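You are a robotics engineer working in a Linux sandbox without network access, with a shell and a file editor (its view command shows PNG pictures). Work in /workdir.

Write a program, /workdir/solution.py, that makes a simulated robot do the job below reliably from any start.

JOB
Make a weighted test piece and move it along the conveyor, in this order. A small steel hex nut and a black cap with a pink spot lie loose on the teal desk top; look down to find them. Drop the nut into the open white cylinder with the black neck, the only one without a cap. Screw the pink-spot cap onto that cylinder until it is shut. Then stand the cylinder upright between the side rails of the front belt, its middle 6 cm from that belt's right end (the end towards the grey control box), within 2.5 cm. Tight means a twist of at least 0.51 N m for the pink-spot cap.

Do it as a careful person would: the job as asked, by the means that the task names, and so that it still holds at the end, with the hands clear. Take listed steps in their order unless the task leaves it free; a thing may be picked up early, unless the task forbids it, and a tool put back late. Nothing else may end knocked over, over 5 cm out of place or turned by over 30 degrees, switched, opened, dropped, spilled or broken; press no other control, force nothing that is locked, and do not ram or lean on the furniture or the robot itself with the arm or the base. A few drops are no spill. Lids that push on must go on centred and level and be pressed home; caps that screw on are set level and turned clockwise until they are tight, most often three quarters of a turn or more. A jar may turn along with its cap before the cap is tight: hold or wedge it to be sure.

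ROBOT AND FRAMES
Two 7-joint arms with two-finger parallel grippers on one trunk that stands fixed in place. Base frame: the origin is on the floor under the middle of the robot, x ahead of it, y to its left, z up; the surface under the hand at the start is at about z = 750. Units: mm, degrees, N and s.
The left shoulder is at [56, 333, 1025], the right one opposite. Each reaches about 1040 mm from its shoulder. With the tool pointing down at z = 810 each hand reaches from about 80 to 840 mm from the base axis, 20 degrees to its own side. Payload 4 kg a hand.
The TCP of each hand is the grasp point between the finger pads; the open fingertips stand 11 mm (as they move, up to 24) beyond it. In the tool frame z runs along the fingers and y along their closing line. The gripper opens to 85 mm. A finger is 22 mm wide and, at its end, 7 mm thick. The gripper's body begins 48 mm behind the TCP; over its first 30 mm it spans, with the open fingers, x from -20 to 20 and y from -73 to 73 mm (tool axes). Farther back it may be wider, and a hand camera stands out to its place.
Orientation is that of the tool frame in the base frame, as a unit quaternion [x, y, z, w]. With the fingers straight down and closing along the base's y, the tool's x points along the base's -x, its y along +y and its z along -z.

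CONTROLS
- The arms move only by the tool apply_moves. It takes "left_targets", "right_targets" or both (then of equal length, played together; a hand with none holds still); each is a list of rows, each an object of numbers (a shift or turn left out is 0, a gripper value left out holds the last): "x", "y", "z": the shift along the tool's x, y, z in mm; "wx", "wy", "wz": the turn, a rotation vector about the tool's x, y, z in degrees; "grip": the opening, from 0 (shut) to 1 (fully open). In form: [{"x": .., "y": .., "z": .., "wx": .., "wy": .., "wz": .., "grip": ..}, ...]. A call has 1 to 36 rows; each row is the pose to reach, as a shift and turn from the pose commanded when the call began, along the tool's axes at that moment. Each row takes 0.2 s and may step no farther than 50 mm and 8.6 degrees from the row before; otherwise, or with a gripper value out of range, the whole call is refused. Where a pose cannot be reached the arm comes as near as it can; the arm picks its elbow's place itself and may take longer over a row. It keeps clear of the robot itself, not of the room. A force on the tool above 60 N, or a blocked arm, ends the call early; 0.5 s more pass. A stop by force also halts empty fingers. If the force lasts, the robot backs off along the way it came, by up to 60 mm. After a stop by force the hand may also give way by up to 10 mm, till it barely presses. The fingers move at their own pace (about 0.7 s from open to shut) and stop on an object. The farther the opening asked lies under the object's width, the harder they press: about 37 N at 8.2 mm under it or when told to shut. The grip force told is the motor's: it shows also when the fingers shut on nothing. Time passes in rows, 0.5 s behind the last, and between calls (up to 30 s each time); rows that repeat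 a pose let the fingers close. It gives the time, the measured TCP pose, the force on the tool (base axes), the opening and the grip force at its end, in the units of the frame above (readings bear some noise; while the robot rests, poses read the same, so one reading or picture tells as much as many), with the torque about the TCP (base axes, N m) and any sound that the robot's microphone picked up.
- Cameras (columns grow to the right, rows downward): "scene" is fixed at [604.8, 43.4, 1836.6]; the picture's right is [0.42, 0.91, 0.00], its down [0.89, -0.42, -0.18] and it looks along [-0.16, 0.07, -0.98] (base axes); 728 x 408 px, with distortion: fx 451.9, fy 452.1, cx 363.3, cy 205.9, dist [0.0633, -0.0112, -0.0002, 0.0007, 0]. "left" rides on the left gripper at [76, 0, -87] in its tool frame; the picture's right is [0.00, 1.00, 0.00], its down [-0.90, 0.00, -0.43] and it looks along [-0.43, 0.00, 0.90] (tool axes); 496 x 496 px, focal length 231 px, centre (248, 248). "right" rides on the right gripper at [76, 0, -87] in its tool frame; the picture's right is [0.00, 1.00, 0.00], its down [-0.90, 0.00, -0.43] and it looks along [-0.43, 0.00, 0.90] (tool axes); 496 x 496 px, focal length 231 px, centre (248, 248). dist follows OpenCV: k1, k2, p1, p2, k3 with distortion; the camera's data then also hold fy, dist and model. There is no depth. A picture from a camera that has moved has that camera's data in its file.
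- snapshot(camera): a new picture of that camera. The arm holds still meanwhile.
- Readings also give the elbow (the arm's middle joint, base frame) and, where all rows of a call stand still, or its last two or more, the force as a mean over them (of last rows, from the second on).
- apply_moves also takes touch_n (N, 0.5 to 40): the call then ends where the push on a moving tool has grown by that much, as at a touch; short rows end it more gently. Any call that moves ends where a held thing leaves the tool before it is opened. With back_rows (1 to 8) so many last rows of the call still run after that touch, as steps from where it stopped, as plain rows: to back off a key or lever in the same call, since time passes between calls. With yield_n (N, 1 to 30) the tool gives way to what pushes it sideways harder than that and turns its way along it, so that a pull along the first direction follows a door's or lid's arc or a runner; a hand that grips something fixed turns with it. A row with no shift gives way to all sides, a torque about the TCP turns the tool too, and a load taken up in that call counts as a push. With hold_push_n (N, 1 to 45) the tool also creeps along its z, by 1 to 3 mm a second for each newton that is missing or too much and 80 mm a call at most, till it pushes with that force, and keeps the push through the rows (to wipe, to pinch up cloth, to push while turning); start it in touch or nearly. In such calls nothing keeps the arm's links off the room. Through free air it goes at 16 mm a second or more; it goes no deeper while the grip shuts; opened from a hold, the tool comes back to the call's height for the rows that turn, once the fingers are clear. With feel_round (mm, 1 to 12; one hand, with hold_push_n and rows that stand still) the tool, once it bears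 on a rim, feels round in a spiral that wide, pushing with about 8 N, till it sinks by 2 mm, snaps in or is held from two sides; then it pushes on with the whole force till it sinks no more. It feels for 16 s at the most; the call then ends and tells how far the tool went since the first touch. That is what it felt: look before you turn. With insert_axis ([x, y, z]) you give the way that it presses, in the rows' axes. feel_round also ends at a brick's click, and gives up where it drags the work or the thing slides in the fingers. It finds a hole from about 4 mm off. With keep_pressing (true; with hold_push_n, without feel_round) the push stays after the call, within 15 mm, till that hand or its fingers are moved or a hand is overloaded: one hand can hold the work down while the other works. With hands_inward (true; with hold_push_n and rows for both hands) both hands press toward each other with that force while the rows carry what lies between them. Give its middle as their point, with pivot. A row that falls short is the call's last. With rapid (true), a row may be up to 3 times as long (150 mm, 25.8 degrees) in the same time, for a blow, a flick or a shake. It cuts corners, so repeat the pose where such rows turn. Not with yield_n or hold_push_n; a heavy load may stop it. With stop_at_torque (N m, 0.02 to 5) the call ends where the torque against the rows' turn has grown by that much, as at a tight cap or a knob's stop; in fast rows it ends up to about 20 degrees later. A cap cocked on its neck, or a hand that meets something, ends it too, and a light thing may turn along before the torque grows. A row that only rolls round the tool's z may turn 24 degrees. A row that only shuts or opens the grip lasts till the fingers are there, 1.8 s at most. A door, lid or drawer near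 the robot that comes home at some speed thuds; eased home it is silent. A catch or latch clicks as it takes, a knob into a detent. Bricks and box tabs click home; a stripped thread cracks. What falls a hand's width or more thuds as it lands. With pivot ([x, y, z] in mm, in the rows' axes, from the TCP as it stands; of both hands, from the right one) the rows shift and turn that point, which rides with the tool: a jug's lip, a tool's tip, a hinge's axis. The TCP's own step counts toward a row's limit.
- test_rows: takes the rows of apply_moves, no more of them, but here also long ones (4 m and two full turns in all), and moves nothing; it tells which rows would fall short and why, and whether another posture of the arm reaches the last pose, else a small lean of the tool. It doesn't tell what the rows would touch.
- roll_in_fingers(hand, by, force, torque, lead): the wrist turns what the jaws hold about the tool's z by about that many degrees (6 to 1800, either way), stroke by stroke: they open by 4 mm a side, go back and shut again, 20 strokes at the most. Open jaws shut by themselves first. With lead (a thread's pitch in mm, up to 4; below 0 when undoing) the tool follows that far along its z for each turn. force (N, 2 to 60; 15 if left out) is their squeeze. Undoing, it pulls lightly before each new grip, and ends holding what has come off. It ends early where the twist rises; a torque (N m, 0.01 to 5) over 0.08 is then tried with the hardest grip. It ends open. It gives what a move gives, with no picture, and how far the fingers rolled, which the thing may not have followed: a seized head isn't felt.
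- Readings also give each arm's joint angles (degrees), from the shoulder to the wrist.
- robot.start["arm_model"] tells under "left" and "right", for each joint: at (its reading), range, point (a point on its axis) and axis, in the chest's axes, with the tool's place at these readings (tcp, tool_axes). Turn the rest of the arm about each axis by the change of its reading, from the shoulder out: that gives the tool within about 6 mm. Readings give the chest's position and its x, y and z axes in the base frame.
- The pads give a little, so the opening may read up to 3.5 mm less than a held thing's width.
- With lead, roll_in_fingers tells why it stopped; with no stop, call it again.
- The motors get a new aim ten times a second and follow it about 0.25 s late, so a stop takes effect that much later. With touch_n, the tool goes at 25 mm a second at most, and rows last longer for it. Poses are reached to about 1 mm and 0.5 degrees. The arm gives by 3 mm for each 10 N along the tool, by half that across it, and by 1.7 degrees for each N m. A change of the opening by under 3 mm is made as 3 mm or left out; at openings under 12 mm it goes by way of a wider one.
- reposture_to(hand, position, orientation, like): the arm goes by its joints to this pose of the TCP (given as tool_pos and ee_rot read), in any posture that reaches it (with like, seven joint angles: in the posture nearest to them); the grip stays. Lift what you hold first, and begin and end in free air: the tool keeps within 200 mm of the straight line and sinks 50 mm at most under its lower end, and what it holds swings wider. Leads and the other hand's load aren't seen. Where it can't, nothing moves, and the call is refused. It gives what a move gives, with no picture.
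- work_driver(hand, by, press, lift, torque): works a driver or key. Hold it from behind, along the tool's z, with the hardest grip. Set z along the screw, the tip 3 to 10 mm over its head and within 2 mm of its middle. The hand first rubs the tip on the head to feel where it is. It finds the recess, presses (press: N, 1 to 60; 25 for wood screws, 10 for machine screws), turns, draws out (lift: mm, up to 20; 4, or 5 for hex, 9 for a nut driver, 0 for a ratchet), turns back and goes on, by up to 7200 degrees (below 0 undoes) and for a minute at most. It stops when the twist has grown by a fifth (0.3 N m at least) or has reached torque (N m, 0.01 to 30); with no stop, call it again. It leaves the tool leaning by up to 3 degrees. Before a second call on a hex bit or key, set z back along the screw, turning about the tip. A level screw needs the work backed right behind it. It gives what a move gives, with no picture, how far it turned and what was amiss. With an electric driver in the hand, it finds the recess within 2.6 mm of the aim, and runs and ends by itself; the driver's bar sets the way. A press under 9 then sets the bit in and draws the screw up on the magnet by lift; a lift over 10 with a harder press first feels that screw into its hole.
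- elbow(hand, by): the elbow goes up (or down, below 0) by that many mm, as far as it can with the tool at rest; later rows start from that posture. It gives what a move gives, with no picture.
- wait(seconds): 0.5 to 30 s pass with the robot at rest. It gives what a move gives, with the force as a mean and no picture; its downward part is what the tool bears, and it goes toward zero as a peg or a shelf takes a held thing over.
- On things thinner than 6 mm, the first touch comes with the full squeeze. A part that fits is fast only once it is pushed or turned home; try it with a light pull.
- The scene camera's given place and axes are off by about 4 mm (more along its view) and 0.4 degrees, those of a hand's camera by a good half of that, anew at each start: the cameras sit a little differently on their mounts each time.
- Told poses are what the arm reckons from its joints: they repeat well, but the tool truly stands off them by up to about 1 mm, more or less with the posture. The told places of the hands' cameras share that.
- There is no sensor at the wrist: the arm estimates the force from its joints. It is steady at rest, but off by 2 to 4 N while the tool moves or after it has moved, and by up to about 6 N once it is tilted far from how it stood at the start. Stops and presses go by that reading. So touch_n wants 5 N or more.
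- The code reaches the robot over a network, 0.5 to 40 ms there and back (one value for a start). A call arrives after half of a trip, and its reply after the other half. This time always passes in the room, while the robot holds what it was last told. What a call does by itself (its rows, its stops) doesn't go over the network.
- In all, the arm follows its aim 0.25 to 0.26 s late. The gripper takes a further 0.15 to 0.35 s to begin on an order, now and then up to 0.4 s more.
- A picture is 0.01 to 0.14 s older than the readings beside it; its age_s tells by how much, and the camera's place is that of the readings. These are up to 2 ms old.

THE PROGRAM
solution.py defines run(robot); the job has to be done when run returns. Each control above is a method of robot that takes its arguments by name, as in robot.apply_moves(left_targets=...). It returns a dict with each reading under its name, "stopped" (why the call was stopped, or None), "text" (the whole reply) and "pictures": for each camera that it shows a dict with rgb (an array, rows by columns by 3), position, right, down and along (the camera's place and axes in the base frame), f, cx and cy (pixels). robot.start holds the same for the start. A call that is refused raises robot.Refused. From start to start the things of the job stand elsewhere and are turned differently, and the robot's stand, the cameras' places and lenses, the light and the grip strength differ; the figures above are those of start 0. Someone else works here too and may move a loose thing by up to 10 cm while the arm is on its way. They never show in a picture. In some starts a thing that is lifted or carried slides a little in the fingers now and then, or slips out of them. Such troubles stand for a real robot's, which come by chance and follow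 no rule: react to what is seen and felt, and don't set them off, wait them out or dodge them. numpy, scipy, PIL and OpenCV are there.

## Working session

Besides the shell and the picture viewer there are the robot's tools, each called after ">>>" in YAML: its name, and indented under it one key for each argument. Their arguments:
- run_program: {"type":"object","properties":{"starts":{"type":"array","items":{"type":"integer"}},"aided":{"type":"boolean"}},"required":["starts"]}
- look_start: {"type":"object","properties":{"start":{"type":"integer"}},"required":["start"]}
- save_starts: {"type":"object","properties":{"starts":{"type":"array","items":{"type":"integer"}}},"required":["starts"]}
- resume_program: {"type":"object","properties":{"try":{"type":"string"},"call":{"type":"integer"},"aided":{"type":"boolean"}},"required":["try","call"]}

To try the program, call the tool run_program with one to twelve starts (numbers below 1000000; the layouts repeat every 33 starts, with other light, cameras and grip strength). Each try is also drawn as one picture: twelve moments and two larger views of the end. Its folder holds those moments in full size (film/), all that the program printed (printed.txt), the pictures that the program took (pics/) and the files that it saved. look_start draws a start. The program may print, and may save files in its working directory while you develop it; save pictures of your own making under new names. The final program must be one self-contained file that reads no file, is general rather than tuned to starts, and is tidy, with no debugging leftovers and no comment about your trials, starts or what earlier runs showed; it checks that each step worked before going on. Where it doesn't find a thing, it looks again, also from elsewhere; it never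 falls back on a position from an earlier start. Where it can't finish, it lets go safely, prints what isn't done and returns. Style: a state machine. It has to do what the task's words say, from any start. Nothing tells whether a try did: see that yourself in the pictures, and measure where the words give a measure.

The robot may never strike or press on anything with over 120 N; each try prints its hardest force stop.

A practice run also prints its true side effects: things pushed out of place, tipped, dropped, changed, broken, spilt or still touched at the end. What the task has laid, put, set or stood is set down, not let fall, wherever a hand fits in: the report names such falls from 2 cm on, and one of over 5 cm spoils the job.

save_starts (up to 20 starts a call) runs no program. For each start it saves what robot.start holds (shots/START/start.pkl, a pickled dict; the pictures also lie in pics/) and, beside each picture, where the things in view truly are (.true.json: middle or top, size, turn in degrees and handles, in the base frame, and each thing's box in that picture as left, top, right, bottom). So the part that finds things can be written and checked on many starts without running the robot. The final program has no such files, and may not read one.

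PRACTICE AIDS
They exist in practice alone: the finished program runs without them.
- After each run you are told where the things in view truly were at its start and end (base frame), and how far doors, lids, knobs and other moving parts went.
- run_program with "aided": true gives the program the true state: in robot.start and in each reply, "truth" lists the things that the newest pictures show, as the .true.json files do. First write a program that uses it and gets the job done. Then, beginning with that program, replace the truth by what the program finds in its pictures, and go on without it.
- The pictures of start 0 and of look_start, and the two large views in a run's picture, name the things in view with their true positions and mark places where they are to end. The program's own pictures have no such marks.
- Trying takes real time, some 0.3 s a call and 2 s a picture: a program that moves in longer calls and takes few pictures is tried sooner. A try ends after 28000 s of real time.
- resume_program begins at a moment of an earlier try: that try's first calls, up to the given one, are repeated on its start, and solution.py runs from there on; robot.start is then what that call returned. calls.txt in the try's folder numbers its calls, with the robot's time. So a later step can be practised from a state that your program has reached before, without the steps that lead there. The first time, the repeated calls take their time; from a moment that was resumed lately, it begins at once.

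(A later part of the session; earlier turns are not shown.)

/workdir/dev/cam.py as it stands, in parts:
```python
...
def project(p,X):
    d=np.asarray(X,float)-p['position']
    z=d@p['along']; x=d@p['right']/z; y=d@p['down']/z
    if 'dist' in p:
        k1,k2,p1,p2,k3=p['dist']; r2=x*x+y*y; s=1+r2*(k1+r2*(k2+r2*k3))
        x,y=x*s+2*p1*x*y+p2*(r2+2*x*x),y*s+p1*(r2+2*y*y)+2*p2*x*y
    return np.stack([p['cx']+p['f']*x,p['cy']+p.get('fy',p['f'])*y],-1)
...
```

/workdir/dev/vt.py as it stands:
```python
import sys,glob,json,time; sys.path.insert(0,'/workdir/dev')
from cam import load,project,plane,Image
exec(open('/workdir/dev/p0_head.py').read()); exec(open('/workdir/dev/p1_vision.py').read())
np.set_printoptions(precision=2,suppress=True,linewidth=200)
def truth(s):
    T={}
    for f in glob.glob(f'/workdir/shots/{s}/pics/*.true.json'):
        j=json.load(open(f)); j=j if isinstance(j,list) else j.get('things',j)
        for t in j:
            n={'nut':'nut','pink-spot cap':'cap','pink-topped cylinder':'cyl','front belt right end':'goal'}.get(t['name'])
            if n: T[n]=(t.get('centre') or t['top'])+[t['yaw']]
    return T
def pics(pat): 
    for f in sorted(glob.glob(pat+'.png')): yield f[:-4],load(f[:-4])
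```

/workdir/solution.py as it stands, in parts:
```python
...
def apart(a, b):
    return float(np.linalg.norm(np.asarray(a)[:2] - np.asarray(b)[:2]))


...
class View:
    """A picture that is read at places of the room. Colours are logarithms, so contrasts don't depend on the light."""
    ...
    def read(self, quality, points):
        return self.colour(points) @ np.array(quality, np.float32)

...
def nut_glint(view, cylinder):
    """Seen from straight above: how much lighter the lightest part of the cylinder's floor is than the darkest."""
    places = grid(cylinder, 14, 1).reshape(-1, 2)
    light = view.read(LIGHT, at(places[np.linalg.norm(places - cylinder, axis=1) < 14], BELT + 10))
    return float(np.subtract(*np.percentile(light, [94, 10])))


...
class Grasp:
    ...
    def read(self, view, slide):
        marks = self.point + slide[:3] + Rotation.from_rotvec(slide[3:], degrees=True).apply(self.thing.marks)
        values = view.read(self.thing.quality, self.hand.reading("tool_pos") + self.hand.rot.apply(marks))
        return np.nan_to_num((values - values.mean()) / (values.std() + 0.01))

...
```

>>> run_program:
  starts: [66,68,75,76,80,83,85,88,91,94,96,98]

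```text
start 66: the program ran to its end; ended at 214 s after 120 calls; force stops 0; side effects: none; picture: runs/039_start66/film.png
truly, at the start (base frame, mm): nut middle [304.0, -63.0, 754.0], turned 73.0 degrees; pink-topped cylinder middle [650.0, 289.0, 864.0], turned -90.0 degrees; front belt right end top [648.0, -130.0, 829.0], turned -90.0 degrees; pink-spot cap middle [470.0, -70.0, 756.0], turned -90.0 degrees; front idler wheel middle [641.0, 309.0, 801.0], turned to 0.0 degrees (shut 0.0, open 360.0); front drive wheel middle [640.0, -166.0, 801.0], turned to 0.0 degrees (shut 0.0, open 360.0)
truly, at the end (base frame, mm): nut middle [647.0, -126.0, 837.0], turned 85.0 degrees; pink-topped cylinder middle [647.0, -130.0, 864.0], turned -149.0 degrees; front belt right end top [648.0, -130.0, 829.0], turned -90.0 degrees; pink-spot cap middle [647.0, -130.0, 896.0], turned 11.0 degrees; front drive wheel middle [640.0, -166.0, 801.0], turned to 0.0 degrees (shut 0.0, open 360.0); sensor lead middle [634.0, -178.0, 759.0]; control lead middle [729.0, -187.0, 788.0]; power switch middle [609.0, -360.0, 796.0], turned to 11.0 degrees (shut -11.0, open 11.0); speed table note middle [569.0, -271.0, 751.0], its own corners [[516.0, -221.0, 750.0], [516.0, -321.0, 750.0], [621.0, -321.0, 750.0], [621.0, -221.0, 750.0]], 100% lying open; pin note middle [661.0, -261.0, 750.0], its own corners [[637.0, -220.0, 750.0], [656.0, -308.0, 750.0], [686.0, -301.0, 750.0], [667.0, -213.0, 750.0]], 100% lying open; wiring list middle [807.0, -256.0, 750.0], turned -87.0 degrees; rear drive wheel middle [893.0, -154.0, 801.0], turned to 0.0 degrees (shut 0.0, open 360.0); front idler wheel middle [641.0, 309.0, 801.0], turned to 0.0 degrees (shut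 0.0, open 360.0); mains cord middle [725.0, -428.0, 757.0]; black laptop middle [803.0, -428.0, 760.0], turned -80.0 degrees; laptop lid middle [936.0, -405.0, 885.0], turned to 100.9 degrees (shut 0.0, open 135.0)
truly, parts that move: front idler wheel turns from 0 (shut) to 360 (open) degrees: 0 at the start, 0 to 0 on the way, 0 at the end; front drive wheel turns from 0 (shut) to 360 (open) degrees: 0 at the start, 0 to 0 on the way, 0 at the end; power switch turns from -11 (shut) to 11 (open) degrees: 11 at the start, 11 to 11 on the way, 11 at the end; front belt selector turns from -45 (shut) to 45 (open) degrees: 0 at the start, 0 to 0 on the way, 0 at the end; rear belt selector turns from -45 (shut) to 45 (open) degrees: 0 at the start, 0 to 0 on the way, 0 at the end; jog button slides from 0 (shut) to 3 (open) mm: -0 at the start, -0 to -0 on the way, -0 at the end; rear drive wheel turns from 0 (shut) to 360 (open) degrees: 0 at the start, 0 to 0 on the way, 0 at the end; speed dial turns from 0 (shut) to 180 (open) degrees: 90 at the start, 90 to 90 on the way, 90 at the end
The cap is tight, at 0.83 N m.
The test piece is made and stands at the belt's right end.

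start 68: the program ran to its end; ended at 247 s after 152 calls; force stops 0; side effects: none; picture: runs/039_start68/film.png
truly, at the start (base frame, mm): nut middle [358.0, -343.0, 754.0], turned 16.0 degrees; pink-topped cylinder middle [600.0, 289.0, 864.0], turned -90.0 degrees; front belt right end top [598.0, -130.0, 829.0], turned -90.0 degrees; front drive wheel middle [590.0, -166.0, 801.0], turned to 0.0 degrees (shut 0.0, open 360.0); pink-spot cap middle [420.0, -70.0, 756.0], turned -90.0 degrees; sensor lead middle [584.0, -178.0, 759.0]; front belt selector middle [496.0, -372.0, 802.0], turned to 0.0 degrees (shut -45.0, open 45.0); speed table note middle [519.0, -271.0, 751.0], its own corners [[466.0, -221.0, 750.0], [466.0, -321.0, 750.0], [571.0, -321.0, 750.0], [571.0, -221.0, 750.0]], 100% lying open; power switch middle [559.0, -360.0, 796.0], turned to 11.0 degrees (shut -11.0, open 11.0); control lead middle [679.0, -187.0, 788.0]; pin note middle [611.0, -261.0, 750.0], its own corners [[587.0, -220.0, 750.0], [606.0, -308.0, 750.0], [636.0, -301.0, 750.0], [617.0, -213.0, 750.0]], 100% lying open; rear belt selector middle [496.0, -438.0, 802.0], turned to 0.0 degrees (shut -45.0, open 45.0)
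truly, at the end (base frame, mm): nut middle [600.0, -130.0, 837.0], turned 127.0 degrees; pink-topped cylinder middle [599.0, -130.0, 864.0], turned -114.0 degrees; front belt right end top [598.0, -130.0, 829.0], turned -90.0 degrees; pink-spot cap middle [599.0, -130.0, 896.0], turned 57.0 degrees; front drive wheel middle [590.0, -166.0, 801.0], turned to 0.0 degrees (shut 0.0, open 360.0); control lead middle [679.0, -187.0, 788.0]; speed table note middle [519.0, -271.0, 751.0], its own corners [[466.0, -221.0, 750.0], [466.0, -321.0, 750.0], [571.0, -321.0, 750.0], [571.0, -221.0, 750.0]], 100% lying open; pin note middle [611.0, -261.0, 750.0], its own corners [[587.0, -220.0, 750.0], [606.0, -308.0, 750.0], [636.0, -301.0, 750.0], [617.0, -213.0, 750.0]], 100% lying open; wiring list middle [757.0, -256.0, 750.0], turned -87.0 degrees; front idler wheel middle [591.0, 309.0, 801.0], turned to 0.0 degrees (shut 0.0, open 360.0); rear drive wheel middle [843.0, -154.0, 801.0], turned to 0.0 degrees (shut 0.0, open 360.0); jog button middle [559.0, -485.0, 794.0], slid to -0.0 (shut 0.0, open 3.0); mains cord middle [675.0, -428.0, 757.0]; speed dial middle [496.0, -504.0, 802.0], turned to 90.0 degrees (shut 0.0, open 180.0); reset button middle [559.0, -520.0, 794.0], slid to -0.0 (shut 0.0, open 3.0); black laptop middle [753.0, -428.0, 760.0], turned -80.0 degrees
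truly, parts that move: front drive wheel turns from 0 (shut) to 360 (open) degrees: 0 at the start, 0 to 0 on the way, 0 at the end; front belt selector turns from -45 (shut) to 45 (open) degrees: 0 at the start, 0 to 0 on the way, 0 at the end; power switch turns from -11 (shut) to 11 (open) degrees: 11 at the start, 11 to 11 on the way, 11 at the end; rear belt selector turns from -45 (shut) to 45 (open) degrees: 0 at the start, 0 to 0 on the way, 0 at the end; jog button slides from 0 (shut) to 3 (open) mm: -0 at the start, -0 to -0 on the way, -0 at the end; laptop lid turns from 0 (shut) to 135 (open) degrees: 100.9 at the start, 100.9 to 100.9 on the way, 100.9 at the end; speed dial turns from 0 (shut) to 180 (open) degrees: 90 at the start, 90 to 90 on the way, 90 at the end; rear drive wheel turns from 0 (shut) to 360 (open) degrees: 0 at the start, 0 to 0 on the way, 0 at the end
The cap is tight, at 1.05 N m.
The test piece is made and stands at the belt's right end.

start 75: the program ran to its end; ended at 223 s after 129 calls; force stops 0; side effects: none; picture: runs/039_start75/film.png
truly, at the start (base frame, mm): nut middle [212.0, -159.0, 754.0], turned 76.0 degrees; pink-topped cylinder middle [600.0, 289.0, 864.0], turned -90.0 degrees; front belt right end top [598.0, -130.0, 829.0], turned -90.0 degrees; pink-spot cap middle [420.0, -70.0, 756.0], turned -90.0 degrees; front drive wheel middle [590.0, -166.0, 801.0], turned to 0.0 degrees (shut 0.0, open 360.0); sensor lead middle [584.0, -178.0, 759.0]
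truly, at the end (base frame, mm): nut middle [598.0, -130.0, 837.0], turned 8.0 degrees; pink-topped cylinder middle [597.0, -129.0, 864.0], turned -142.0 degrees; front belt right end top [598.0, -130.0, 829.0], turned -90.0 degrees; pink-spot cap middle [597.0, -129.0, 896.0], turned 17.0 degrees; front drive wheel middle [590.0, -166.0, 801.0], turned to 0.0 degrees (shut 0.0, open 360.0); sensor lead middle [584.0, -178.0, 759.0]; control lead middle [679.0, -187.0, 788.0]; speed table note middle [519.0, -271.0, 751.0], its own corners [[466.0, -221.0, 750.0], [466.0, -321.0, 750.0], [571.0, -321.0, 750.0], [571.0, -221.0, 750.0]], 100% lying open; pin note middle [611.0, -261.0, 750.0], its own corners [[587.0, -220.0, 750.0], [606.0, -308.0, 750.0], [636.0, -301.0, 750.0], [617.0, -213.0, 750.0]], 100% lying open; front belt selector middle [496.0, -372.0, 802.0], turned to 0.0 degrees (shut -45.0, open 45.0); rear belt selector middle [496.0, -438.0, 802.0], turned to 0.0 degrees (shut -45.0, open 45.0); front idler wheel middle [591.0, 309.0, 801.0], turned to 0.0 degrees (shut 0.0, open 360.0); wiring list middle [757.0, -256.0, 750.0], turned -87.0 degrees; rear drive wheel middle [843.0, -154.0, 801.0], turned to 0.0 degrees (shut 0.0, open 360.0); mains cord middle [675.0, -428.0, 757.0]; speed dial middle [496.0, -504.0, 802.0], turned to 90.0 degrees (shut 0.0, open 180.0)
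truly, parts that move: front drive wheel turns from 0 (shut) to 360 (open) degrees: 0 at the start, 0 to 0 on the way, 0 at the end; front idler wheel turns from 0 (shut) to 360 (open) degrees: 0 at the start, 0 to 0 on the way, 0 at the end; power switch turns from -11 (shut) to 11 (open) degrees: 11 at the start, 11 to 11 on the way, 11 at the end; front belt selector turns from -45 (shut) to 45 (open) degrees: 0 at the start, 0 to 0 on the way, 0 at the end; rear belt selector turns from -45 (shut) to 45 (open) degrees: 0 at the start, 0 to 0 on the way, 0 at the end; laptop lid turns from 0 (shut) to 135 (open) degrees: 100.9 at the start, 100.9 to 100.9 on the way, 100.9 at the end; jog button slides from 0 (shut) to 3 (open) mm: -0 at the start, -0 to -0 on the way, -0 at the end; rear drive wheel turns from 0 (shut) to 360 (open) degrees: 0 at the start, 0 to 0 on the way, 0 at the end
The cap is tight, at 0.89 N m.
The test piece is made and stands at the belt's right end.

start 76: the program ran to its end; ended at 302 s after 197 calls; force stops 0; side effects: none; picture: runs/039_start76/film.png
truly, at the start (base frame, mm): nut middle [329.0, -294.0, 754.0], turned -30.0 degrees; pink-topped cylinder middle [650.0, 339.0, 864.0], turned -90.0 degrees; front belt right end top [648.0, -80.0, 829.0], turned -90.0 degrees; front drive wheel middle [640.0, -116.0, 801.0], turned to 0.0 degrees (shut 0.0, open 360.0); pink-spot cap middle [470.0, -20.0, 756.0], turned -90.0 degrees; front belt selector middle [546.0, -322.0, 802.0], turned to 0.0 degrees (shut -45.0, open 45.0); speed table note middle [569.0, -221.0, 751.0], its own corners [[516.0, -171.0, 750.0], [516.0, -271.0, 750.0], [621.0, -271.0, 750.0], [621.0, -171.0, 750.0]], 100%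 lying open; power switch middle [609.0, -310.0, 796.0], turned to 11.0 degrees (shut -11.0, open 11.0); sensor lead middle [634.0, -128.0, 759.0]; rear belt selector middle [546.0, -388.0, 802.0], turned to 0.0 degrees (shut -45.0, open 45.0); control lead middle [729.0, -137.0, 788.0]; pin note middle [661.0, -211.0, 750.0], its own corners [[637.0, -170.0, 750.0], [656.0, -258.0, 750.0], [686.0, -251.0, 750.0], [667.0, -163.0, 750.0]], 100% lying open
truly, at the end (base frame, mm): nut middle [650.0, -78.0, 837.0], turned -57.0 degrees; pink-topped cylinder middle [648.0, -79.0, 864.0], turned -113.0 degrees; front belt right end top [648.0, -80.0, 829.0], turned -90.0 degrees; pink-spot cap middle [648.0, -79.0, 896.0], turned 39.0 degrees; front drive wheel middle [640.0, -116.0, 801.0], turned to 0.0 degrees (shut 0.0, open 360.0); sensor lead middle [634.0, -128.0, 759.0]; control lead middle [729.0, -137.0, 788.0]; power switch middle [609.0, -310.0, 796.0], turned to 11.0 degrees (shut -11.0, open 11.0); speed table note middle [569.0, -221.0, 751.0], its own corners [[516.0, -171.0, 750.0], [516.0, -271.0, 750.0], [621.0, -271.0, 750.0], [621.0, -171.0, 750.0]], 100% lying open; pin note middle [661.0, -211.0, 750.0], its own corners [[637.0, -170.0, 750.0], [656.0, -258.0, 750.0], [686.0, -251.0, 750.0], [667.0, -163.0, 750.0]], 100% lying open; wiring list middle [807.0, -206.0, 750.0], turned -87.0 degrees; front idler wheel middle [641.0, 359.0, 801.0], turned to 0.0 degrees (shut 0.0, open 360.0); rear drive wheel middle [893.0, -104.0, 801.0], turned to 0.0 degrees (shut 0.0, open 360.0); mains cord middle [725.0, -378.0, 757.0]; reset button middle [609.0, -470.0, 794.0], slid to -0.0 (shut 0.0, open 3.0); black laptop middle [803.0, -378.0, 760.0],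 turned -80.0 degrees
truly, parts that move: front drive wheel turns from 0 (shut) to 360 (open) degrees: 0 at the start, 0 to 0 on the way, 0 at the end; front belt selector turns from -45 (shut) to 45 (open) degrees: 0 at the start, 0 to 0 on the way, 0 at the end; power switch turns from -11 (shut) to 11 (open) degrees: 11 at the start, 11 to 11 on the way, 11 at the end; rear belt selector turns from -45 (shut) to 45 (open) degrees: 0 at the start, 0 to 0 on the way, 0 at the end; front idler wheel turns from 0 (shut) to 360 (open) degrees: 0 at the start, 0 to 0 on the way, 0 at the end; jog button slides from 0 (shut) to 3 (open) mm: -0 at the start, -0 to -0 on the way, -0 at the end; rear drive wheel turns from 0 (shut) to 360 (open) degrees: 0 at the start, 0 to 0 on the way, 0 at the end; mode dial turns from 0 (shut) to 60 (open) degrees: 0 at the start, 0 to 0 on the way, 0 at the end
Trouble while bringing to the cylinder: stopped in row 11 (left hand): the held thing left the tool; the commanded pose is now the measured one.
Trouble while aiming at the neck: the nut has slid in the fingers.
Trouble while putting down within the left hand's reach: stopped in row 4 (left hand): the held thing left the tool; the commanded pose is now the measured one.
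Trouble while bringing to the cylinder: stopped in row 4 (left hand): the held thing left the tool; the commanded pose is now the measured one.
The cap is tight, at 1.00 N m.
The test piece is made and stands at the belt's right end.

start 80: the program ran to its end; ended at 256 s after 149 calls; force stops 0; side effects: none; picture: runs/039_start80/film.png
truly, at the start (base frame, mm): nut middle [410.0, -247.0, 754.0], turned -91.0 degrees; pink-topped cylinder middle [650.0, 289.0, 864.0], turned -90.0 degrees; front belt right end top [648.0, -130.0, 829.0], turned -90.0 degrees; pink-spot cap middle [470.0, -70.0, 756.0], turned -90.0 degrees; front drive wheel middle [640.0, -166.0, 801.0], turned to 0.0 degrees (shut 0.0, open 360.0)
truly, at the end (base frame, mm): nut middle [651.0, -129.0, 837.0], turned -74.0 degrees; pink-topped cylinder middle [646.0, -130.0, 864.0], turned -146.0 degrees; front belt right end top [648.0, -130.0, 829.0], turned -90.0 degrees; pink-spot cap middle [646.0, -130.0, 896.0], turned 22.0 degrees; front drive wheel middle [640.0, -166.0, 801.0], turned to 0.0 degrees (shut 0.0, open 360.0); sensor lead middle [634.0, -178.0, 759.0]; control lead middle [729.0, -187.0, 788.0]; speed table note middle [569.0, -271.0, 751.0], its own corners [[516.0, -221.0, 750.0], [516.0, -321.0, 750.0], [621.0, -321.0, 750.0], [621.0, -221.0, 750.0]], 100% lying open; pin note middle [661.0, -261.0, 750.0], its own corners [[637.0, -220.0, 750.0], [656.0, -308.0, 750.0], [686.0, -301.0, 750.0], [667.0, -213.0, 750.0]], 100% lying open; wiring list middle [807.0, -256.0, 750.0], turned -87.0 degrees; rear drive wheel middle [893.0, -154.0, 801.0], turned to 0.0 degrees (shut 0.0, open 360.0); front idler wheel middle [641.0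, 309.0, 801.0], turned to 0.0 degrees (shut 0.0, open 360.0); mains cord middle [725.0, -428.0, 757.0]; black laptop middle [803.0, -428.0, 760.0], turned -80.0 degrees; laptop lid middle [936.0, -405.0, 885.0], turned to 100.9 degrees (shut 0.0, open 135.0); sealed antistatic sachet middle [936.0, -254.0, 753.0], turned -81.0 degrees
truly, parts that move: front drive wheel turns from 0 (shut) to 360 (open) degrees: 0 at the start, 0 to 0 on the way, 0 at the end; power switch turns from -11 (shut) to 11 (open) degrees: 11 at the start, 11 to 11 on the way, 11 at the end; front belt selector turns from -45 (shut) to 45 (open) degrees: 0 at the start, 0 to 0 on the way, 0 at the end; rear drive wheel turns from 0 (shut) to 360 (open) degrees: 0 at the start, 0 to 0 on the way, 0 at the end; rear belt selector turns from -45 (shut) to 45 (open) degrees: 0 at the start, 0 to 0 on the way, 0 at the end; jog button slides from 0 (shut) to 3 (open) mm: -0 at the start, -0 to -0 on the way, -0 at the end; speed dial turns from 0 (shut) to 180 (open) degrees: 90 at the start, 90 to 90 on the way, 90 at the end; rear idler wheel turns from 0 (shut) to 360 (open) degrees: 0 at the start, 0 to 0 on the way, 0 at the end
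The cap is tight, at 0.93 N m.
The test piece is made and stands at the belt's right end.

start 83: the program ran to its end; ended at 224 s after 123 calls; force stops 0; side effects: none; picture: runs/039_start83/film.png
truly, at the start (base frame, mm): nut middle [344.0, -181.0, 754.0], turned -86.0 degrees; pink-topped cylinder middle [600.0, 339.0, 864.0], turned -90.0 degrees; front belt right end top [598.0, -80.0, 829.0], turned -90.0 degrees; front drive wheel middle [590.0, -116.0, 801.0], turned to 0.0 degrees (shut 0.0, open 360.0); pink-spot cap middle [420.0, -20.0, 756.0], turned -90.0 degrees; front belt selector middle [496.0, -322.0, 802.0], turned to 0.0 degrees (shut -45.0, open 45.0); sensor lead middle [584.0, -128.0, 759.0]; speed table note middle [519.0, -221.0, 751.0], its own corners [[466.0, -171.0, 750.0], [466.0, -271.0, 750.0], [571.0, -271.0, 750.0], [571.0, -171.0, 750.0]], 100% lying open; power switch middle [559.0, -310.0, 796.0], turned to 11.0 degrees (shut -11.0, open 11.0); control lead middle [679.0, -137.0, 788.0]; pin note middle [611.0, -211.0, 750.0], its own corners [[587.0, -170.0, 750.0], [606.0, -258.0, 750.0], [636.0, -251.0, 750.0], [617.0, -163.0, 750.0]], 100% lying open; rear belt selector middle [496.0, -388.0, 802.0], turned to 0.0 degrees (shut -45.0, open 45.0); speed dial middle [496.0, -454.0, 802.0], turned to 90.0 degrees (shut 0.0, open 180.0); jog button middle [559.0, -435.0, 794.0], slid to -0.0 (shut 0.0, open 3.0)
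truly, at the end (base frame, mm): pink-topped cylinder middle [596.0, -79.0, 864.0], turned -180.0 degrees; front belt right end top [598.0, -80.0, 829.0], turned -90.0 degrees; pink-spot cap middle [596.0, -79.0, 896.0], turned -4.0 degrees; front drive wheel middle [590.0, -116.0, 801.0], turned to 0.0 degrees (shut 0.0, open 360.0); sensor lead middle [584.0, -128.0, 759.0]; control lead middle [679.0, -137.0, 788.0]; speed table note middle [519.0, -221.0, 751.0], its own corners [[466.0, -171.0, 750.0], [466.0, -271.0, 750.0], [571.0, -271.0, 750.0], [571.0, -171.0, 750.0]], 100% lying open; power switch middle [559.0, -310.0, 796.0], turned to 11.0 degrees (shut -11.0, open 11.0); pin note middle [611.0, -211.0, 750.0], its own corners [[587.0, -170.0, 750.0], [606.0, -258.0, 750.0], [636.0, -251.0, 750.0], [617.0, -163.0, 750.0]], 100% lying open; front idler wheel middle [591.0, 359.0, 801.0], turned to 0.0 degrees (shut 0.0, open 360.0); wiring list middle [757.0, -206.0, 750.0], turned -87.0 degrees; rear drive wheel middle [843.0, -104.0, 801.0], turned to 0.0 degrees (shut 0.0, open 360.0); mains cord middle [675.0, -378.0, 757.0]; reset button middle [559.0, -470.0, 794.0], slid to -0.0 (shut 0.0, open 3.0); black laptop middle [753.0, -378.0, 760.0], turned -80.0 degrees; laptop lid middle [886.0, -354.0, 885.0], turned to 100.9 degrees (shut 0.0, open 135.0)
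truly, parts that move: front drive wheel turns from 0 (shut) to 360 (open) degrees: 0 at the start, 0 to 0 on the way, 0 at the end; front belt selector turns from -45 (shut) to 45 (open) degrees: 0 at the start, 0 to 0 on the way, 0 at the end; power switch turns from -11 (shut) to 11 (open) degrees: 11 at the start, 11 to 11 on the way, 11 at the end; rear belt selector turns from -45 (shut) to 45 (open) degrees: 0 at the start, 0 to 0 on the way, 0 at the end; speed dial turns from 0 (shut) to 180 (open) degrees: 90 at the start, 90 to 90 on the way, 90 at the end; jog button slides from 0 (shut) to 3 (open) mm: -0 at the start, -0 to -0 on the way, -0 at the end; front idler wheel turns from 0 (shut) to 360 (open) degrees: 0 at the start, 0 to 0 on the way, 0 at the end; rear drive wheel turns from 0 (shut) to 360 (open) degrees: 0 at the start, 0 to 0 on the way, 0 at the end
The cap is tight, at 0.83 N m.
The test piece is made and stands at the belt's right end.

start 85: the program ran to its end; ended at 241 s after 144 calls; force stops 0; side effects: none; picture: runs/039_start85/film.png
truly, at the start (base frame, mm): nut middle [341.0, 11.0, 754.0], turned 87.0 degrees; pink-topped cylinder middle [599.0, 339.0, 864.0], turned -90.0 degrees; front belt right end top [598.0, -80.0, 829.0], turned -90.0 degrees; pink-spot cap middle [420.0, -20.0, 756.0], turned -90.0 degrees; front drive wheel middle [591.0, -116.0, 801.0], turned to 0.0 degrees (shut 0.0, open 360.0); sensor lead middle [584.0, -128.0, 759.0]; speed table note middle [519.0, -221.0, 751.0], its own corners [[467.0, -171.0, 750.0], [466.0, -271.0, 750.0], [571.0, -271.0, 750.0], [572.0, -171.0, 750.0]], 100% lying open; front belt selector middle [496.0, -322.0, 802.0], turned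 to 0.0 degrees (shut -45.0, open 45.0); control lead middle [679.0, -137.0, 788.0]
truly, at the end (base frame, mm): nut middle [598.0, -79.0, 837.0], turned 110.0 degrees; pink-topped cylinder middle [597.0, -79.0, 864.0], turned -118.0 degrees; front belt right end top [598.0, -80.0, 829.0], turned -90.0 degrees; pink-spot cap middle [597.0, -79.0, 896.0], turned 61.0 degrees; front drive wheel middle [591.0, -116.0, 801.0], turned to 0.0 degrees (shut 0.0, open 360.0); sensor lead middle [584.0, -128.0, 759.0]; control lead middle [679.0, -137.0, 788.0]; speed table note middle [519.0, -221.0, 751.0], its own corners [[467.0, -171.0, 750.0], [466.0, -271.0, 750.0], [571.0, -271.0, 750.0], [572.0, -171.0, 750.0]], 100% lying open; power switch middle [559.0, -310.0, 796.0], turned to 11.0 degrees (shut -11.0, open 11.0); pin note middle [612.0, -211.0, 750.0], its own corners [[587.0, -170.0, 750.0], [606.0, -258.0, 750.0], [636.0, -251.0, 750.0], [617.0, -163.0, 750.0]], 100% lying open; front belt selector middle [496.0, -322.0, 802.0], turned to 0.0 degrees (shut -45.0, open 45.0); front idler wheel middle [591.0, 359.0, 801.0], turned to 0.0 degrees (shut 0.0, open 360.0); rear belt selector middle [496.0, -388.0, 802.0], turned to 0.0 degrees (shut -45.0, open 45.0); wiring list middle [757.0, -205.0, 750.0], turned -87.0 degrees; rear drive wheel middle [843.0, -104.0, 801.0], turned to 0.0 degrees (shut 0.0, open 360.0); jog button middle [559.0, -435.0, 794.0], slid to -0.0 (shut 0.0, open 3.0)
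truly, parts that move: front drive wheel turns from 0 (shut) to 360 (open) degrees: 0 at the start, 0 to 0 on the way, 0 at the end; front belt selector turns from -45 (shut) to 45 (open) degrees: 0 at the start, 0 to 0 on the way, 0 at the end; front idler wheel turns from 0 (shut) to 360 (open) degrees: 0 at the start, 0 to 0 on the way, 0 at the end; power switch turns from -11 (shut) to 11 (open) degrees: 11 at the start, 11 to 11 on the way, 11 at the end; rear belt selector turns from -45 (shut) to 45 (open) degrees: 0 at the start, 0 to 0 on the way, 0 at the end; jog button slides from 0 (shut) to 3 (open) mm: -0 at the start, -0 to -0 on the way, -0 at the end; rear drive wheel turns from 0 (shut) to 360 (open) degrees: 0 at the start, 0 to 0 on the way, 0 at the end; mode dial turns from 0 (shut) to 60 (open) degrees: 0 at the start, 0 to 0 on the way, 0 at the end
Trouble while bringing to the cylinder: stopped in row 6 (left hand): the held thing left the tool; the commanded pose is now the measured one.
The cap is tight, at 0.88 N m.
The test piece is made and stands at the belt's right end.

start 88: the program ran to its end; ended at 267 s after 162 calls; force stops 0; side effects: none; picture: runs/039_start88/film.png
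truly, at the start (base frame, mm): nut middle [337.0, -297.0, 754.0], turned 141.0 degrees; pink-topped cylinder middle [599.0, 239.0, 864.0], turned -90.0 degrees; front belt right end top [598.0, -180.0, 829.0], turned -90.0 degrees; pink-spot cap middle [420.0, -120.0, 756.0], turned -90.0 degrees; front drive wheel middle [591.0, -216.0, 801.0], turned to 0.0 degrees (shut 0.0, open 360.0)
truly, at the end (base frame, mm): nut middle [597.0, -177.0, 837.0], turned -129.0 degrees; pink-topped cylinder middle [597.0, -177.0, 864.0], turned -116.0 degrees; front belt right end top [598.0, -180.0, 829.0], turned -90.0 degrees; pink-spot cap middle [597.0, -177.0, 896.0], turned 53.0 degrees; front drive wheel middle [591.0, -216.0, 801.0], turned to 0.0 degrees (shut 0.0, open 360.0); sensor lead middle [584.0, -228.0, 759.0]; control lead middle [679.0, -237.0, 788.0]; speed table note middle [519.0, -321.0, 751.0], its own corners [[467.0, -271.0, 750.0], [466.0, -371.0, 750.0], [571.0, -371.0, 750.0], [572.0, -271.0, 750.0]], 100% lying open; pin note middle [612.0, -311.0, 750.0], its own corners [[587.0, -270.0, 750.0], [606.0, -358.0, 750.0], [636.0, -351.0, 750.0], [617.0, -263.0, 750.0]], 100% lying open; wiring list middle [757.0, -305.0, 750.0], turned -87.0 degrees; rear drive wheel middle [843.0, -204.0, 801.0], turned to 0.0 degrees (shut 0.0, open 360.0); front idler wheel middle [591.0, 259.0, 801.0], turned to 0.0 degrees (shut 0.0, open 360.0); jog button middle [559.0, -535.0, 794.0], slid to -0.0 (shut 0.0, open 3.0); mains cord middle [675.0, -478.0, 757.0]; reset button middle [559.0, -570.0, 794.0], slid to -0.0 (shut 0.0, open 3.0); black laptop middle [753.0, -478.0, 760.0], turned -80.0 degrees
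truly, parts that move: front drive wheel turns from 0 (shut) to 360 (open) degrees: 0 at the start, 0 to 0 on the way, 0 at the end; front idler wheel turns from 0 (shut) to 360 (open) degrees: 0 at the start, 0 to 0 on the way, 0 at the end; power switch turns from -11 (shut) to 11 (open) degrees: 11 at the start, 11 to 11 on the way, 11 at the end; front belt selector turns from -45 (shut) to 45 (open) degrees: 0 at the start, 0 to 0 on the way, 0 at the end; rear belt selector turns from -45 (shut) to 45 (open) degrees: 0 at the start, 0 to 0 on the way, 0 at the end; jog button slides from 0 (shut) to 3 (open) mm: -0 at the start, -0 to -0 on the way, -0 at the end; rear drive wheel turns from 0 (shut) to 360 (open) degrees: 0 at the start, 0 to 0 on the way, 0 at the end; mode dial turns from 0 (shut) to 60 (open) degrees: 0 at the start, 0 to 0 on the way, 0 at the end
Trouble while putting down within the left hand's reach: stopped in row 2 (right hand): the held thing left the tool; the commanded pose is now the measured one.
Trouble while bringing to the cylinder: stopped in row 4 (left hand): the held thing left the tool; the commanded pose is now the measured one.
The cap is tight, at 0.92 N m.
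The test piece is made and stands at the belt's right end.

start 91: the program ran to its end; ended at 225 s after 125 calls; force stops 0; side effects: none; picture: runs/039_start91/film.png
truly, at the start (base frame, mm): nut middle [334.0, -220.0, 754.0], turned -104.0 degrees; pink-topped cylinder middle [600.0, 339.0, 864.0], turned -90.0 degrees; front belt right end top [598.0, -80.0, 829.0], turned -90.0 degrees; pink-spot cap middle [420.0, -20.0, 756.0], turned -90.0 degrees; front drive wheel middle [590.0, -116.0, 801.0], turned to 0.0 degrees (shut 0.0, open 360.0); sensor lead middle [584.0, -128.0, 759.0]; speed table note middle [519.0, -221.0, 751.0], its own corners [[466.0, -171.0, 750.0], [466.0, -271.0, 750.0], [571.0, -271.0, 750.0], [571.0, -171.0, 750.0]], 100% lying open; front idler wheel middle [591.0, 359.0, 801.0], turned to 0.0 degrees (shut 0.0, open 360.0); front belt selector middle [496.0, -322.0, 802.0], turned to 0.0 degrees (shut -45.0, open 45.0)
truly, at the end (base frame, mm): nut middle [599.0, -81.0, 837.0], turned -124.0 degrees; pink-topped cylinder middle [598.0, -80.0, 864.0], turned -179.0 degrees; front belt right end top [598.0, -80.0, 829.0], turned -90.0 degrees; pink-spot cap middle [598.0, -80.0, 896.0], turned -14.0 degrees; front drive wheel middle [590.0, -116.0, 801.0], turned to 0.0 degrees (shut 0.0, open 360.0); sensor lead middle [584.0, -128.0, 759.0]; control lead middle [679.0, -137.0, 788.0]; speed table note middle [519.0, -221.0, 751.0], its own corners [[466.0, -171.0, 750.0], [466.0, -271.0, 750.0], [571.0, -271.0, 750.0], [571.0, -171.0, 750.0]], 100% lying open; power switch middle [559.0, -310.0, 796.0], turned to 11.0 degrees (shut -11.0, open 11.0); pin note middle [611.0, -211.0,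 750.0], its own corners [[587.0, -170.0, 750.0], [606.0, -258.0, 750.0], [636.0, -251.0, 750.0], [617.0, -163.0, 750.0]], 100% lying open; front belt selector middle [496.0, -322.0, 802.0], turned to 0.0 degrees (shut -45.0, open 45.0); front idler wheel middle [591.0, 359.0, 801.0], turned to 0.0 degrees (shut 0.0, open 360.0); rear belt selector middle [496.0, -388.0, 802.0], turned to 0.0 degrees (shut -45.0, open 45.0); wiring list middle [757.0, -206.0, 750.0], turned -87.0 degrees; rear drive wheel middle [843.0, -104.0, 801.0], turned to 0.0 degrees (shut 0.0, open 360.0); jog button middle [559.0, -435.0, 794.0], slid to -0.0 (shut 0.0, open 3.0)
truly, parts that move: front drive wheel turns from 0 (shut) to 360 (open) degrees: 0 at the start, 0 to 0 on the way, 0 at the end; front idler wheel turns from 0 (shut) to 360 (open) degrees: 0 at the start, 0 to 0 on the way, 0 at the end; front belt selector turns from -45 (shut) to 45 (open) degrees: 0 at the start, 0 to 0 on the way, 0 at the end; power switch turns from -11 (shut) to 11 (open) degrees: 11 at the start, 11 to 11 on the way, 11 at the end; rear belt selector turns from -45 (shut) to 45 (open) degrees: 0 at the start, 0 to 0 on the way, 0 at the end; laptop lid turns from 0 (shut) to 135 (open) degrees: 100.9 at the start, 100.9 to 100.9 on the way, 100.9 at the end; jog button slides from 0 (shut) to 3 (open) mm: -0 at the start, -0 to -0 on the way, -0 at the end; rear drive wheel turns from 0 (shut) to 360 (open) degrees: 0 at the start, 0 to 0 on the way, 0 at the end
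The cap is tight, at 0.87 N m.
The test piece is made and stands at the belt's right end.

start 94: the program ran to its end; ended at 226 s after 124 calls; force stops 0; side effects: none; picture: runs/039_start94/film.png
truly, at the start (base frame, mm): nut middle [462.0, -37.0, 754.0], turned -10.0 degrees; pink-topped cylinder middle [650.0, 239.0, 864.0], turned -90.0 degrees; front belt right end top [648.0, -180.0, 829.0], turned -90.0 degrees; pink-spot cap middle [470.0, -120.0, 756.0], turned -90.0 degrees; front drive wheel middle [640.0, -216.0, 801.0], turned to 0.0 degrees (shut 0.0, open 360.0); front idler wheel middle [641.0, 259.0, 801.0], turned to 0.0 degrees (shut 0.0, open 360.0); sensor lead middle [634.0, -228.0, 759.0]; speed table note middle [569.0, -321.0, 751.0], its own corners [[516.0, -271.0, 750.0], [516.0, -371.0, 750.0], [621.0, -371.0, 750.0], [621.0, -271.0, 750.0]], 100% lying open; front belt selector middle [546.0, -422.0, 802.0], turned to 0.0 degrees (shut -45.0, open 45.0); power switch middle [609.0, -410.0, 796.0], turned to 11.0 degrees (shut -11.0, open 11.0); control lead middle [729.0, -237.0, 788.0]; pin note middle [661.0, -311.0, 750.0], its own corners [[637.0, -270.0, 750.0], [656.0, -358.0, 750.0], [686.0, -351.0, 750.0], [667.0, -263.0, 750.0]], 100% lying open
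truly, at the end (base frame, mm): pink-topped cylinder middle [648.0, -178.0, 864.0], turned -113.0 degrees; front belt right end top [648.0, -180.0, 829.0], turned -90.0 degrees; pink-spot cap middle [648.0, -178.0, 896.0], turned 49.0 degrees; front drive wheel middle [640.0, -216.0, 801.0], turned to 0.0 degrees (shut 0.0, open 360.0); sensor lead middle [634.0, -228.0, 759.0]; control lead middle [729.0, -237.0, 788.0]; speed table note middle [569.0, -321.0, 751.0], its own corners [[516.0, -271.0, 750.0], [516.0, -371.0, 750.0], [621.0, -371.0, 750.0], [621.0, -271.0, 750.0]], 100% lying open; power switch middle [609.0, -410.0, 796.0], turned to 11.0 degrees (shut -11.0, open 11.0); pin note middle [661.0, -311.0, 750.0], its own corners [[637.0, -270.0, 750.0], [656.0, -358.0, 750.0], [686.0, -351.0, 750.0], [667.0, -263.0, 750.0]], 100% lying open; rear belt selector middle [546.0, -488.0, 802.0], turned to 0.0 degrees (shut -45.0, open 45.0); wiring list middle [807.0, -306.0, 750.0], turned -87.0 degrees; rear drive wheel middle [893.0, -204.0, 801.0], turned to 0.0 degrees (shut 0.0, open 360.0); jog button middle [609.0, -535.0, 794.0], slid to -0.0 (shut 0.0, open 3.0); mains cord middle [724.0, -478.0, 757.0]; speed dial middle [546.0, -554.0, 802.0], turned to 90.0 degrees (shut 0.0, open 180.0); front idler wheel middle [641.0, 259.0, 801.0], turned to 0.0 degrees (shut 0.0, open 360.0)
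truly, parts that move: front drive wheel turns from 0 (shut) to 360 (open) degrees: 0 at the start, 0 to 0 on the way, 0 at the end; front idler wheel turns from 0 (shut) to 360 (open) degrees: 0 at the start, 0 to 0 on the way, 0 at the end; front belt selector turns from -45 (shut) to 45 (open) degrees: 0 at the start, 0 to 0 on the way, 0 at the end; power switch turns from -11 (shut) to 11 (open) degrees: 11 at the start, 11 to 11 on the way, 11 at the end; rear belt selector turns from -45 (shut) to 45 (open) degrees: 0 at the start, 0 to 0 on the way, 0 at the end; laptop lid turns from 0 (shut) to 135 (open) degrees: 100.9 at the start, 100.9 to 100.9 on the way, 100.9 at the end; jog button slides from 0 (shut) to 3 (open) mm: -0 at the start, -0 to -0 on the way, -0 at the end; rear drive wheel turns from 0 (shut) to 360 (open) degrees: 0 at the start, 0 to 0 on the way, 0 at the end
The cap is tight, at 0.87 N m.
The test piece is made and stands at the belt's right end.

start 96: the program ran to its end; ended at 248 s after 134 calls; force stops 0; side effects: none; picture: runs/039_start96/film.png
truly, at the start (base frame, mm): nut middle [249.0, -178.0, 754.0], turned -2.0 degrees; pink-topped cylinder middle [600.0, 239.0, 864.0], turned -90.0 degrees; front belt right end top [598.0, -180.0, 829.0], turned -90.0 degrees; pink-spot cap middle [420.0, -120.0, 756.0], turned -90.0 degrees; front drive wheel middle [590.0, -216.0, 801.0], turned to 0.0 degrees (shut 0.0, open 360.0); sensor lead middle [584.0, -228.0, 759.0]; speed table note middle [519.0, -321.0, 751.0], its own corners [[466.0, -271.0, 750.0], [466.0, -371.0, 750.0], [571.0, -371.0, 750.0], [571.0, -271.0, 750.0]], 100% lying open; control lead middle [679.0, -237.0, 788.0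]; front belt selector middle [496.0, -422.0, 802.0], turned to 0.0 degrees (shut -45.0, open 45.0); pin note middle [611.0, -311.0, 750.0], its own corners [[587.0, -270.0, 750.0], [606.0, -358.0, 750.0], [636.0, -351.0, 750.0], [617.0, -263.0, 750.0]], 100% lying open; power switch middle [559.0, -410.0, 796.0], turned to 11.0 degrees (shut -11.0, open 11.0)
truly, at the end (base frame, mm): nut middle [597.0, -179.0, 837.0], turned -32.0 degrees; pink-topped cylinder middle [597.0, -178.0, 864.0], turned 151.0 degrees; front belt right end top [598.0, -180.0, 829.0], turned -90.0 degrees; pink-spot cap middle [597.0, -178.0, 896.0], turned -42.0 degrees; front drive wheel middle [590.0, -216.0, 801.0], turned to 0.0 degrees (shut 0.0, open 360.0); sensor lead middle [584.0, -228.0, 759.0]; control lead middle [679.0, -237.0, 788.0]; speed table note middle [519.0, -321.0, 751.0], its own corners [[466.0, -271.0, 750.0], [466.0, -371.0, 750.0], [571.0, -371.0, 750.0], [571.0, -271.0, 750.0]], 100% lying open; pin note middle [611.0, -311.0, 750.0], its own corners [[587.0, -270.0, 750.0], [606.0, -358.0, 750.0], [636.0, -351.0, 750.0], [617.0, -263.0, 750.0]], 100% lying open; wiring list middle [757.0, -306.0, 750.0], turned -87.0 degrees; rear drive wheel middle [843.0, -204.0, 801.0], turned to 0.0 degrees (shut 0.0, open 360.0); front idler wheel middle [591.0, 259.0, 801.0], turned to 0.0 degrees (shut 0.0, open 360.0); mains cord middle [674.0, -478.0, 757.0]; black laptop middle [753.0, -478.0, 760.0], turned -80.0 degrees; laptop lid middle [886.0, -454.0, 885.0], turned to 100.9 degrees (shut 0.0, open 135.0); sealed antistatic sachet middle [886.0, -304.0, 753.0], turned -81.0 degrees
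truly, parts that move: front drive wheel turns from 0 (shut) to 360 (open) degrees: 0 at the start, 0 to 0 on the way, 0 at the end; front belt selector turns from -45 (shut) to 45 (open) degrees: 0 at the start, 0 to 0 on the way, 0 at the end; power switch turns from -11 (shut) to 11 (open) degrees: 11 at the start, 11 to 11 on the way, 11 at the end; rear belt selector turns from -45 (shut) to 45 (open) degrees: 0 at the start, 0 to 0 on the way, 0 at the end; laptop lid turns from 0 (shut) to 135 (open) degrees: 100.9 at the start, 100.9 to 100.9 on the way, 100.9 at the end; jog button slides from 0 (shut) to 3 (open) mm: -0 at the start, -0 to -0 on the way, -0 at the end; rear drive wheel turns from 0 (shut) to 360 (open) degrees: 0 at the start, 0 to 0 on the way, 0 at the end; rear idler wheel turns from 0 (shut) to 360 (open) degrees: 0 at the start, 0 to 0 on the way, 0 at the end
The cap is tight, at 1.05 N m.
The test piece is made and stands at the belt's right end.

start 98: the program ran to its end; ended at 271 s after 162 calls; force stops 0; side effects: none; picture: runs/039_start98/film.png
truly, at the start (base frame, mm): nut middle [267.0, -102.0, 754.0], turned -6.0 degrees; pink-topped cylinder middle [599.0, 339.0, 864.0], turned -90.0 degrees; front belt right end top [598.0, -80.0, 829.0], turned -90.0 degrees; pink-spot cap middle [420.0, -20.0, 756.0], turned -90.0 degrees; front drive wheel middle [591.0, -116.0, 801.0], turned to 0.0 degrees (shut 0.0, open 360.0); sensor lead middle [584.0, -128.0, 759.0]; speed table note middle [519.0, -221.0, 751.0], its own corners [[467.0, -171.0, 750.0], [466.0, -271.0, 750.0], [571.0, -271.0, 750.0], [572.0, -171.0, 750.0]], 100% lying open; front belt selector middle [496.0, -322.0, 802.0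], turned to 0.0 degrees (shut -45.0, open 45.0); control lead middle [679.0, -137.0, 788.0]; power switch middle [559.0, -310.0, 796.0], turned to 11.0 degrees (shut -11.0, open 11.0); pin note middle [612.0, -211.0, 750.0], its own corners [[587.0, -170.0, 750.0], [606.0, -258.0, 750.0], [636.0, -251.0, 750.0], [617.0, -163.0, 750.0]], 100% lying open
truly, at the end (base frame, mm): nut middle [598.0, -80.0, 837.0], turned -120.0 degrees; pink-topped cylinder middle [596.0, -80.0, 864.0], turned -121.0 degrees; front belt right end top [598.0, -80.0, 829.0], turned -90.0 degrees; pink-spot cap middle [596.0, -80.0, 896.0], turned 39.0 degrees; front drive wheel middle [591.0, -116.0, 801.0], turned to 0.0 degrees (shut 0.0, open 360.0); sensor lead middle [584.0, -128.0, 759.0]; control lead middle [679.0, -137.0, 788.0]; speed table note middle [519.0, -221.0, 751.0], its own corners [[467.0, -171.0, 750.0], [466.0, -271.0, 750.0], [571.0, -271.0, 750.0], [572.0, -171.0, 750.0]], 100% lying open; pin note middle [612.0, -211.0, 750.0], its own corners [[587.0, -170.0, 750.0], [606.0, -258.0, 750.0], [636.0, -251.0, 750.0], [617.0, -163.0, 750.0]], 100% lying open; front idler wheel middle [591.0, 359.0, 801.0], turned to 0.0 degrees (shut 0.0, open 360.0); wiring list middle [757.0, -205.0, 750.0], turned -87.0 degrees; rear drive wheel middle [843.0, -104.0, 801.0], turned to 0.0 degrees (shut 0.0, open 360.0); mains cord middle [675.0, -378.0, 757.0]; black laptop middle [753.0, -378.0, 760.0], turned -80.0 degrees; laptop lid middle [886.0, -354.0, 885.0], turned to 100.9 degrees (shut 0.0, open 135.0); sealed antistatic sachet middle [887.0, -204.0, 753.0], turned -81.0 degrees
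truly, parts that move: front drive wheel turns from 0 (shut) to 360 (open) degrees: 0 at the start, 0 to 0 on the way, 0 at the end; front belt selector turns from -45 (shut) to 45 (open) degrees: 0 at the start, 0 to 0 on the way, 0 at the end; power switch turns from -11 (shut) to 11 (open) degrees: 11 at the start, 11 to 11 on the way, 11 at the end; rear drive wheel turns from 0 (shut) to 360 (open) degrees: 0 at the start, 0 to 0 on the way, 0 at the end; rear belt selector turns from -45 (shut) to 45 (open) degrees: 0 at the start, 0 to 0 on the way, 0 at the end; laptop lid turns from 0 (shut) to 135 (open) degrees: 100.9 at the start, 100.9 to 100.9 on the way, 100.9 at the end; front idler wheel turns from 0 (shut) to 360 (open) degrees: 0 at the start, 0 to 0 on the way, 0 at the end; jog button slides from 0 (shut) to 3 (open) mm: -0 at the start, -0 to -0 on the way, -0 at the end
Trouble while bringing to the cylinder: stopped in row 4 (left hand): the held thing left the tool; the commanded pose is now the measured one.
Trouble while aiming at the neck: stopped in row 4 (left hand): the held thing left the tool; the commanded pose is now the measured one.
Trouble while looking into the cylinder: the nut isn't in it.
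The cap is tight, at 0.91 N m.
The test piece is made and stands at the belt's right end.
```

```bash
cd /workdir && python3 - <<'EOF'
exec(open('/workdir/dev/vt.py').read())
ims=[]
for s,c in ((83,(600,339)),(94,(650,239))):
    for f,p in pics(f'/workdir/runs/039_start{s}/pics/*_left'):
        if apart(p['position'],c)<6:
            u=project(p,[*c,860]).round().astype(int); print(s,f[-8:],round(nut_glint(View(p),np.array(c,float)),2))
            ims.append(cv2.resize(p['rgb'][u[1]-45:u[1]+45,u[0]-45:u[0]+45],None,fx=3,fy=3,interpolation=cv2.INTER_CUBIC))
Image.fromarray(np.hstack(ims)).save('/tmp/m.png')
EOF
cmp solution.py dev/clean_v3.py && echo same; awk 'length>120' solution.py; grep -n "#" solution.py | grep -i "start \|run \|trial\|tried\|earlier"; cat runs/039_start98/printed.txt
```

```text
83 030_left 0.2
83 059_left 0.9
94 030_left 0.4
94 061_left 1.95
same
233:    overlap = (RAIL_FROM + PLATE_TO) / 2  # here plates and rails run side by side
561:# Where a state leads after a trouble, and how many tries it gets. Any other state is simply tried three times.
Trouble while bringing to the cylinder: stopped in row 4 (left hand): the held thing left the tool; the commanded pose is now the measured one.
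Trouble while aiming at the neck: stopped in row 4 (left hand): the held thing left the tool; the commanded pose is now the measured one.
Trouble while looking into the cylinder: the nut isn't in it.
The cap is tight, at 0.91 N m.
The test piece is made and stands at the belt's right end.
```

View /tmp/m.png

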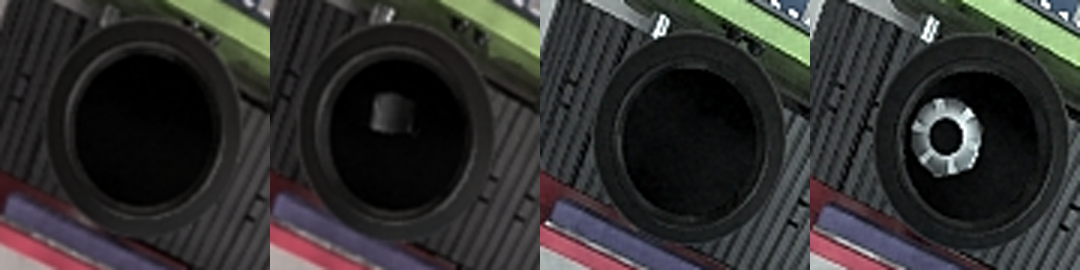

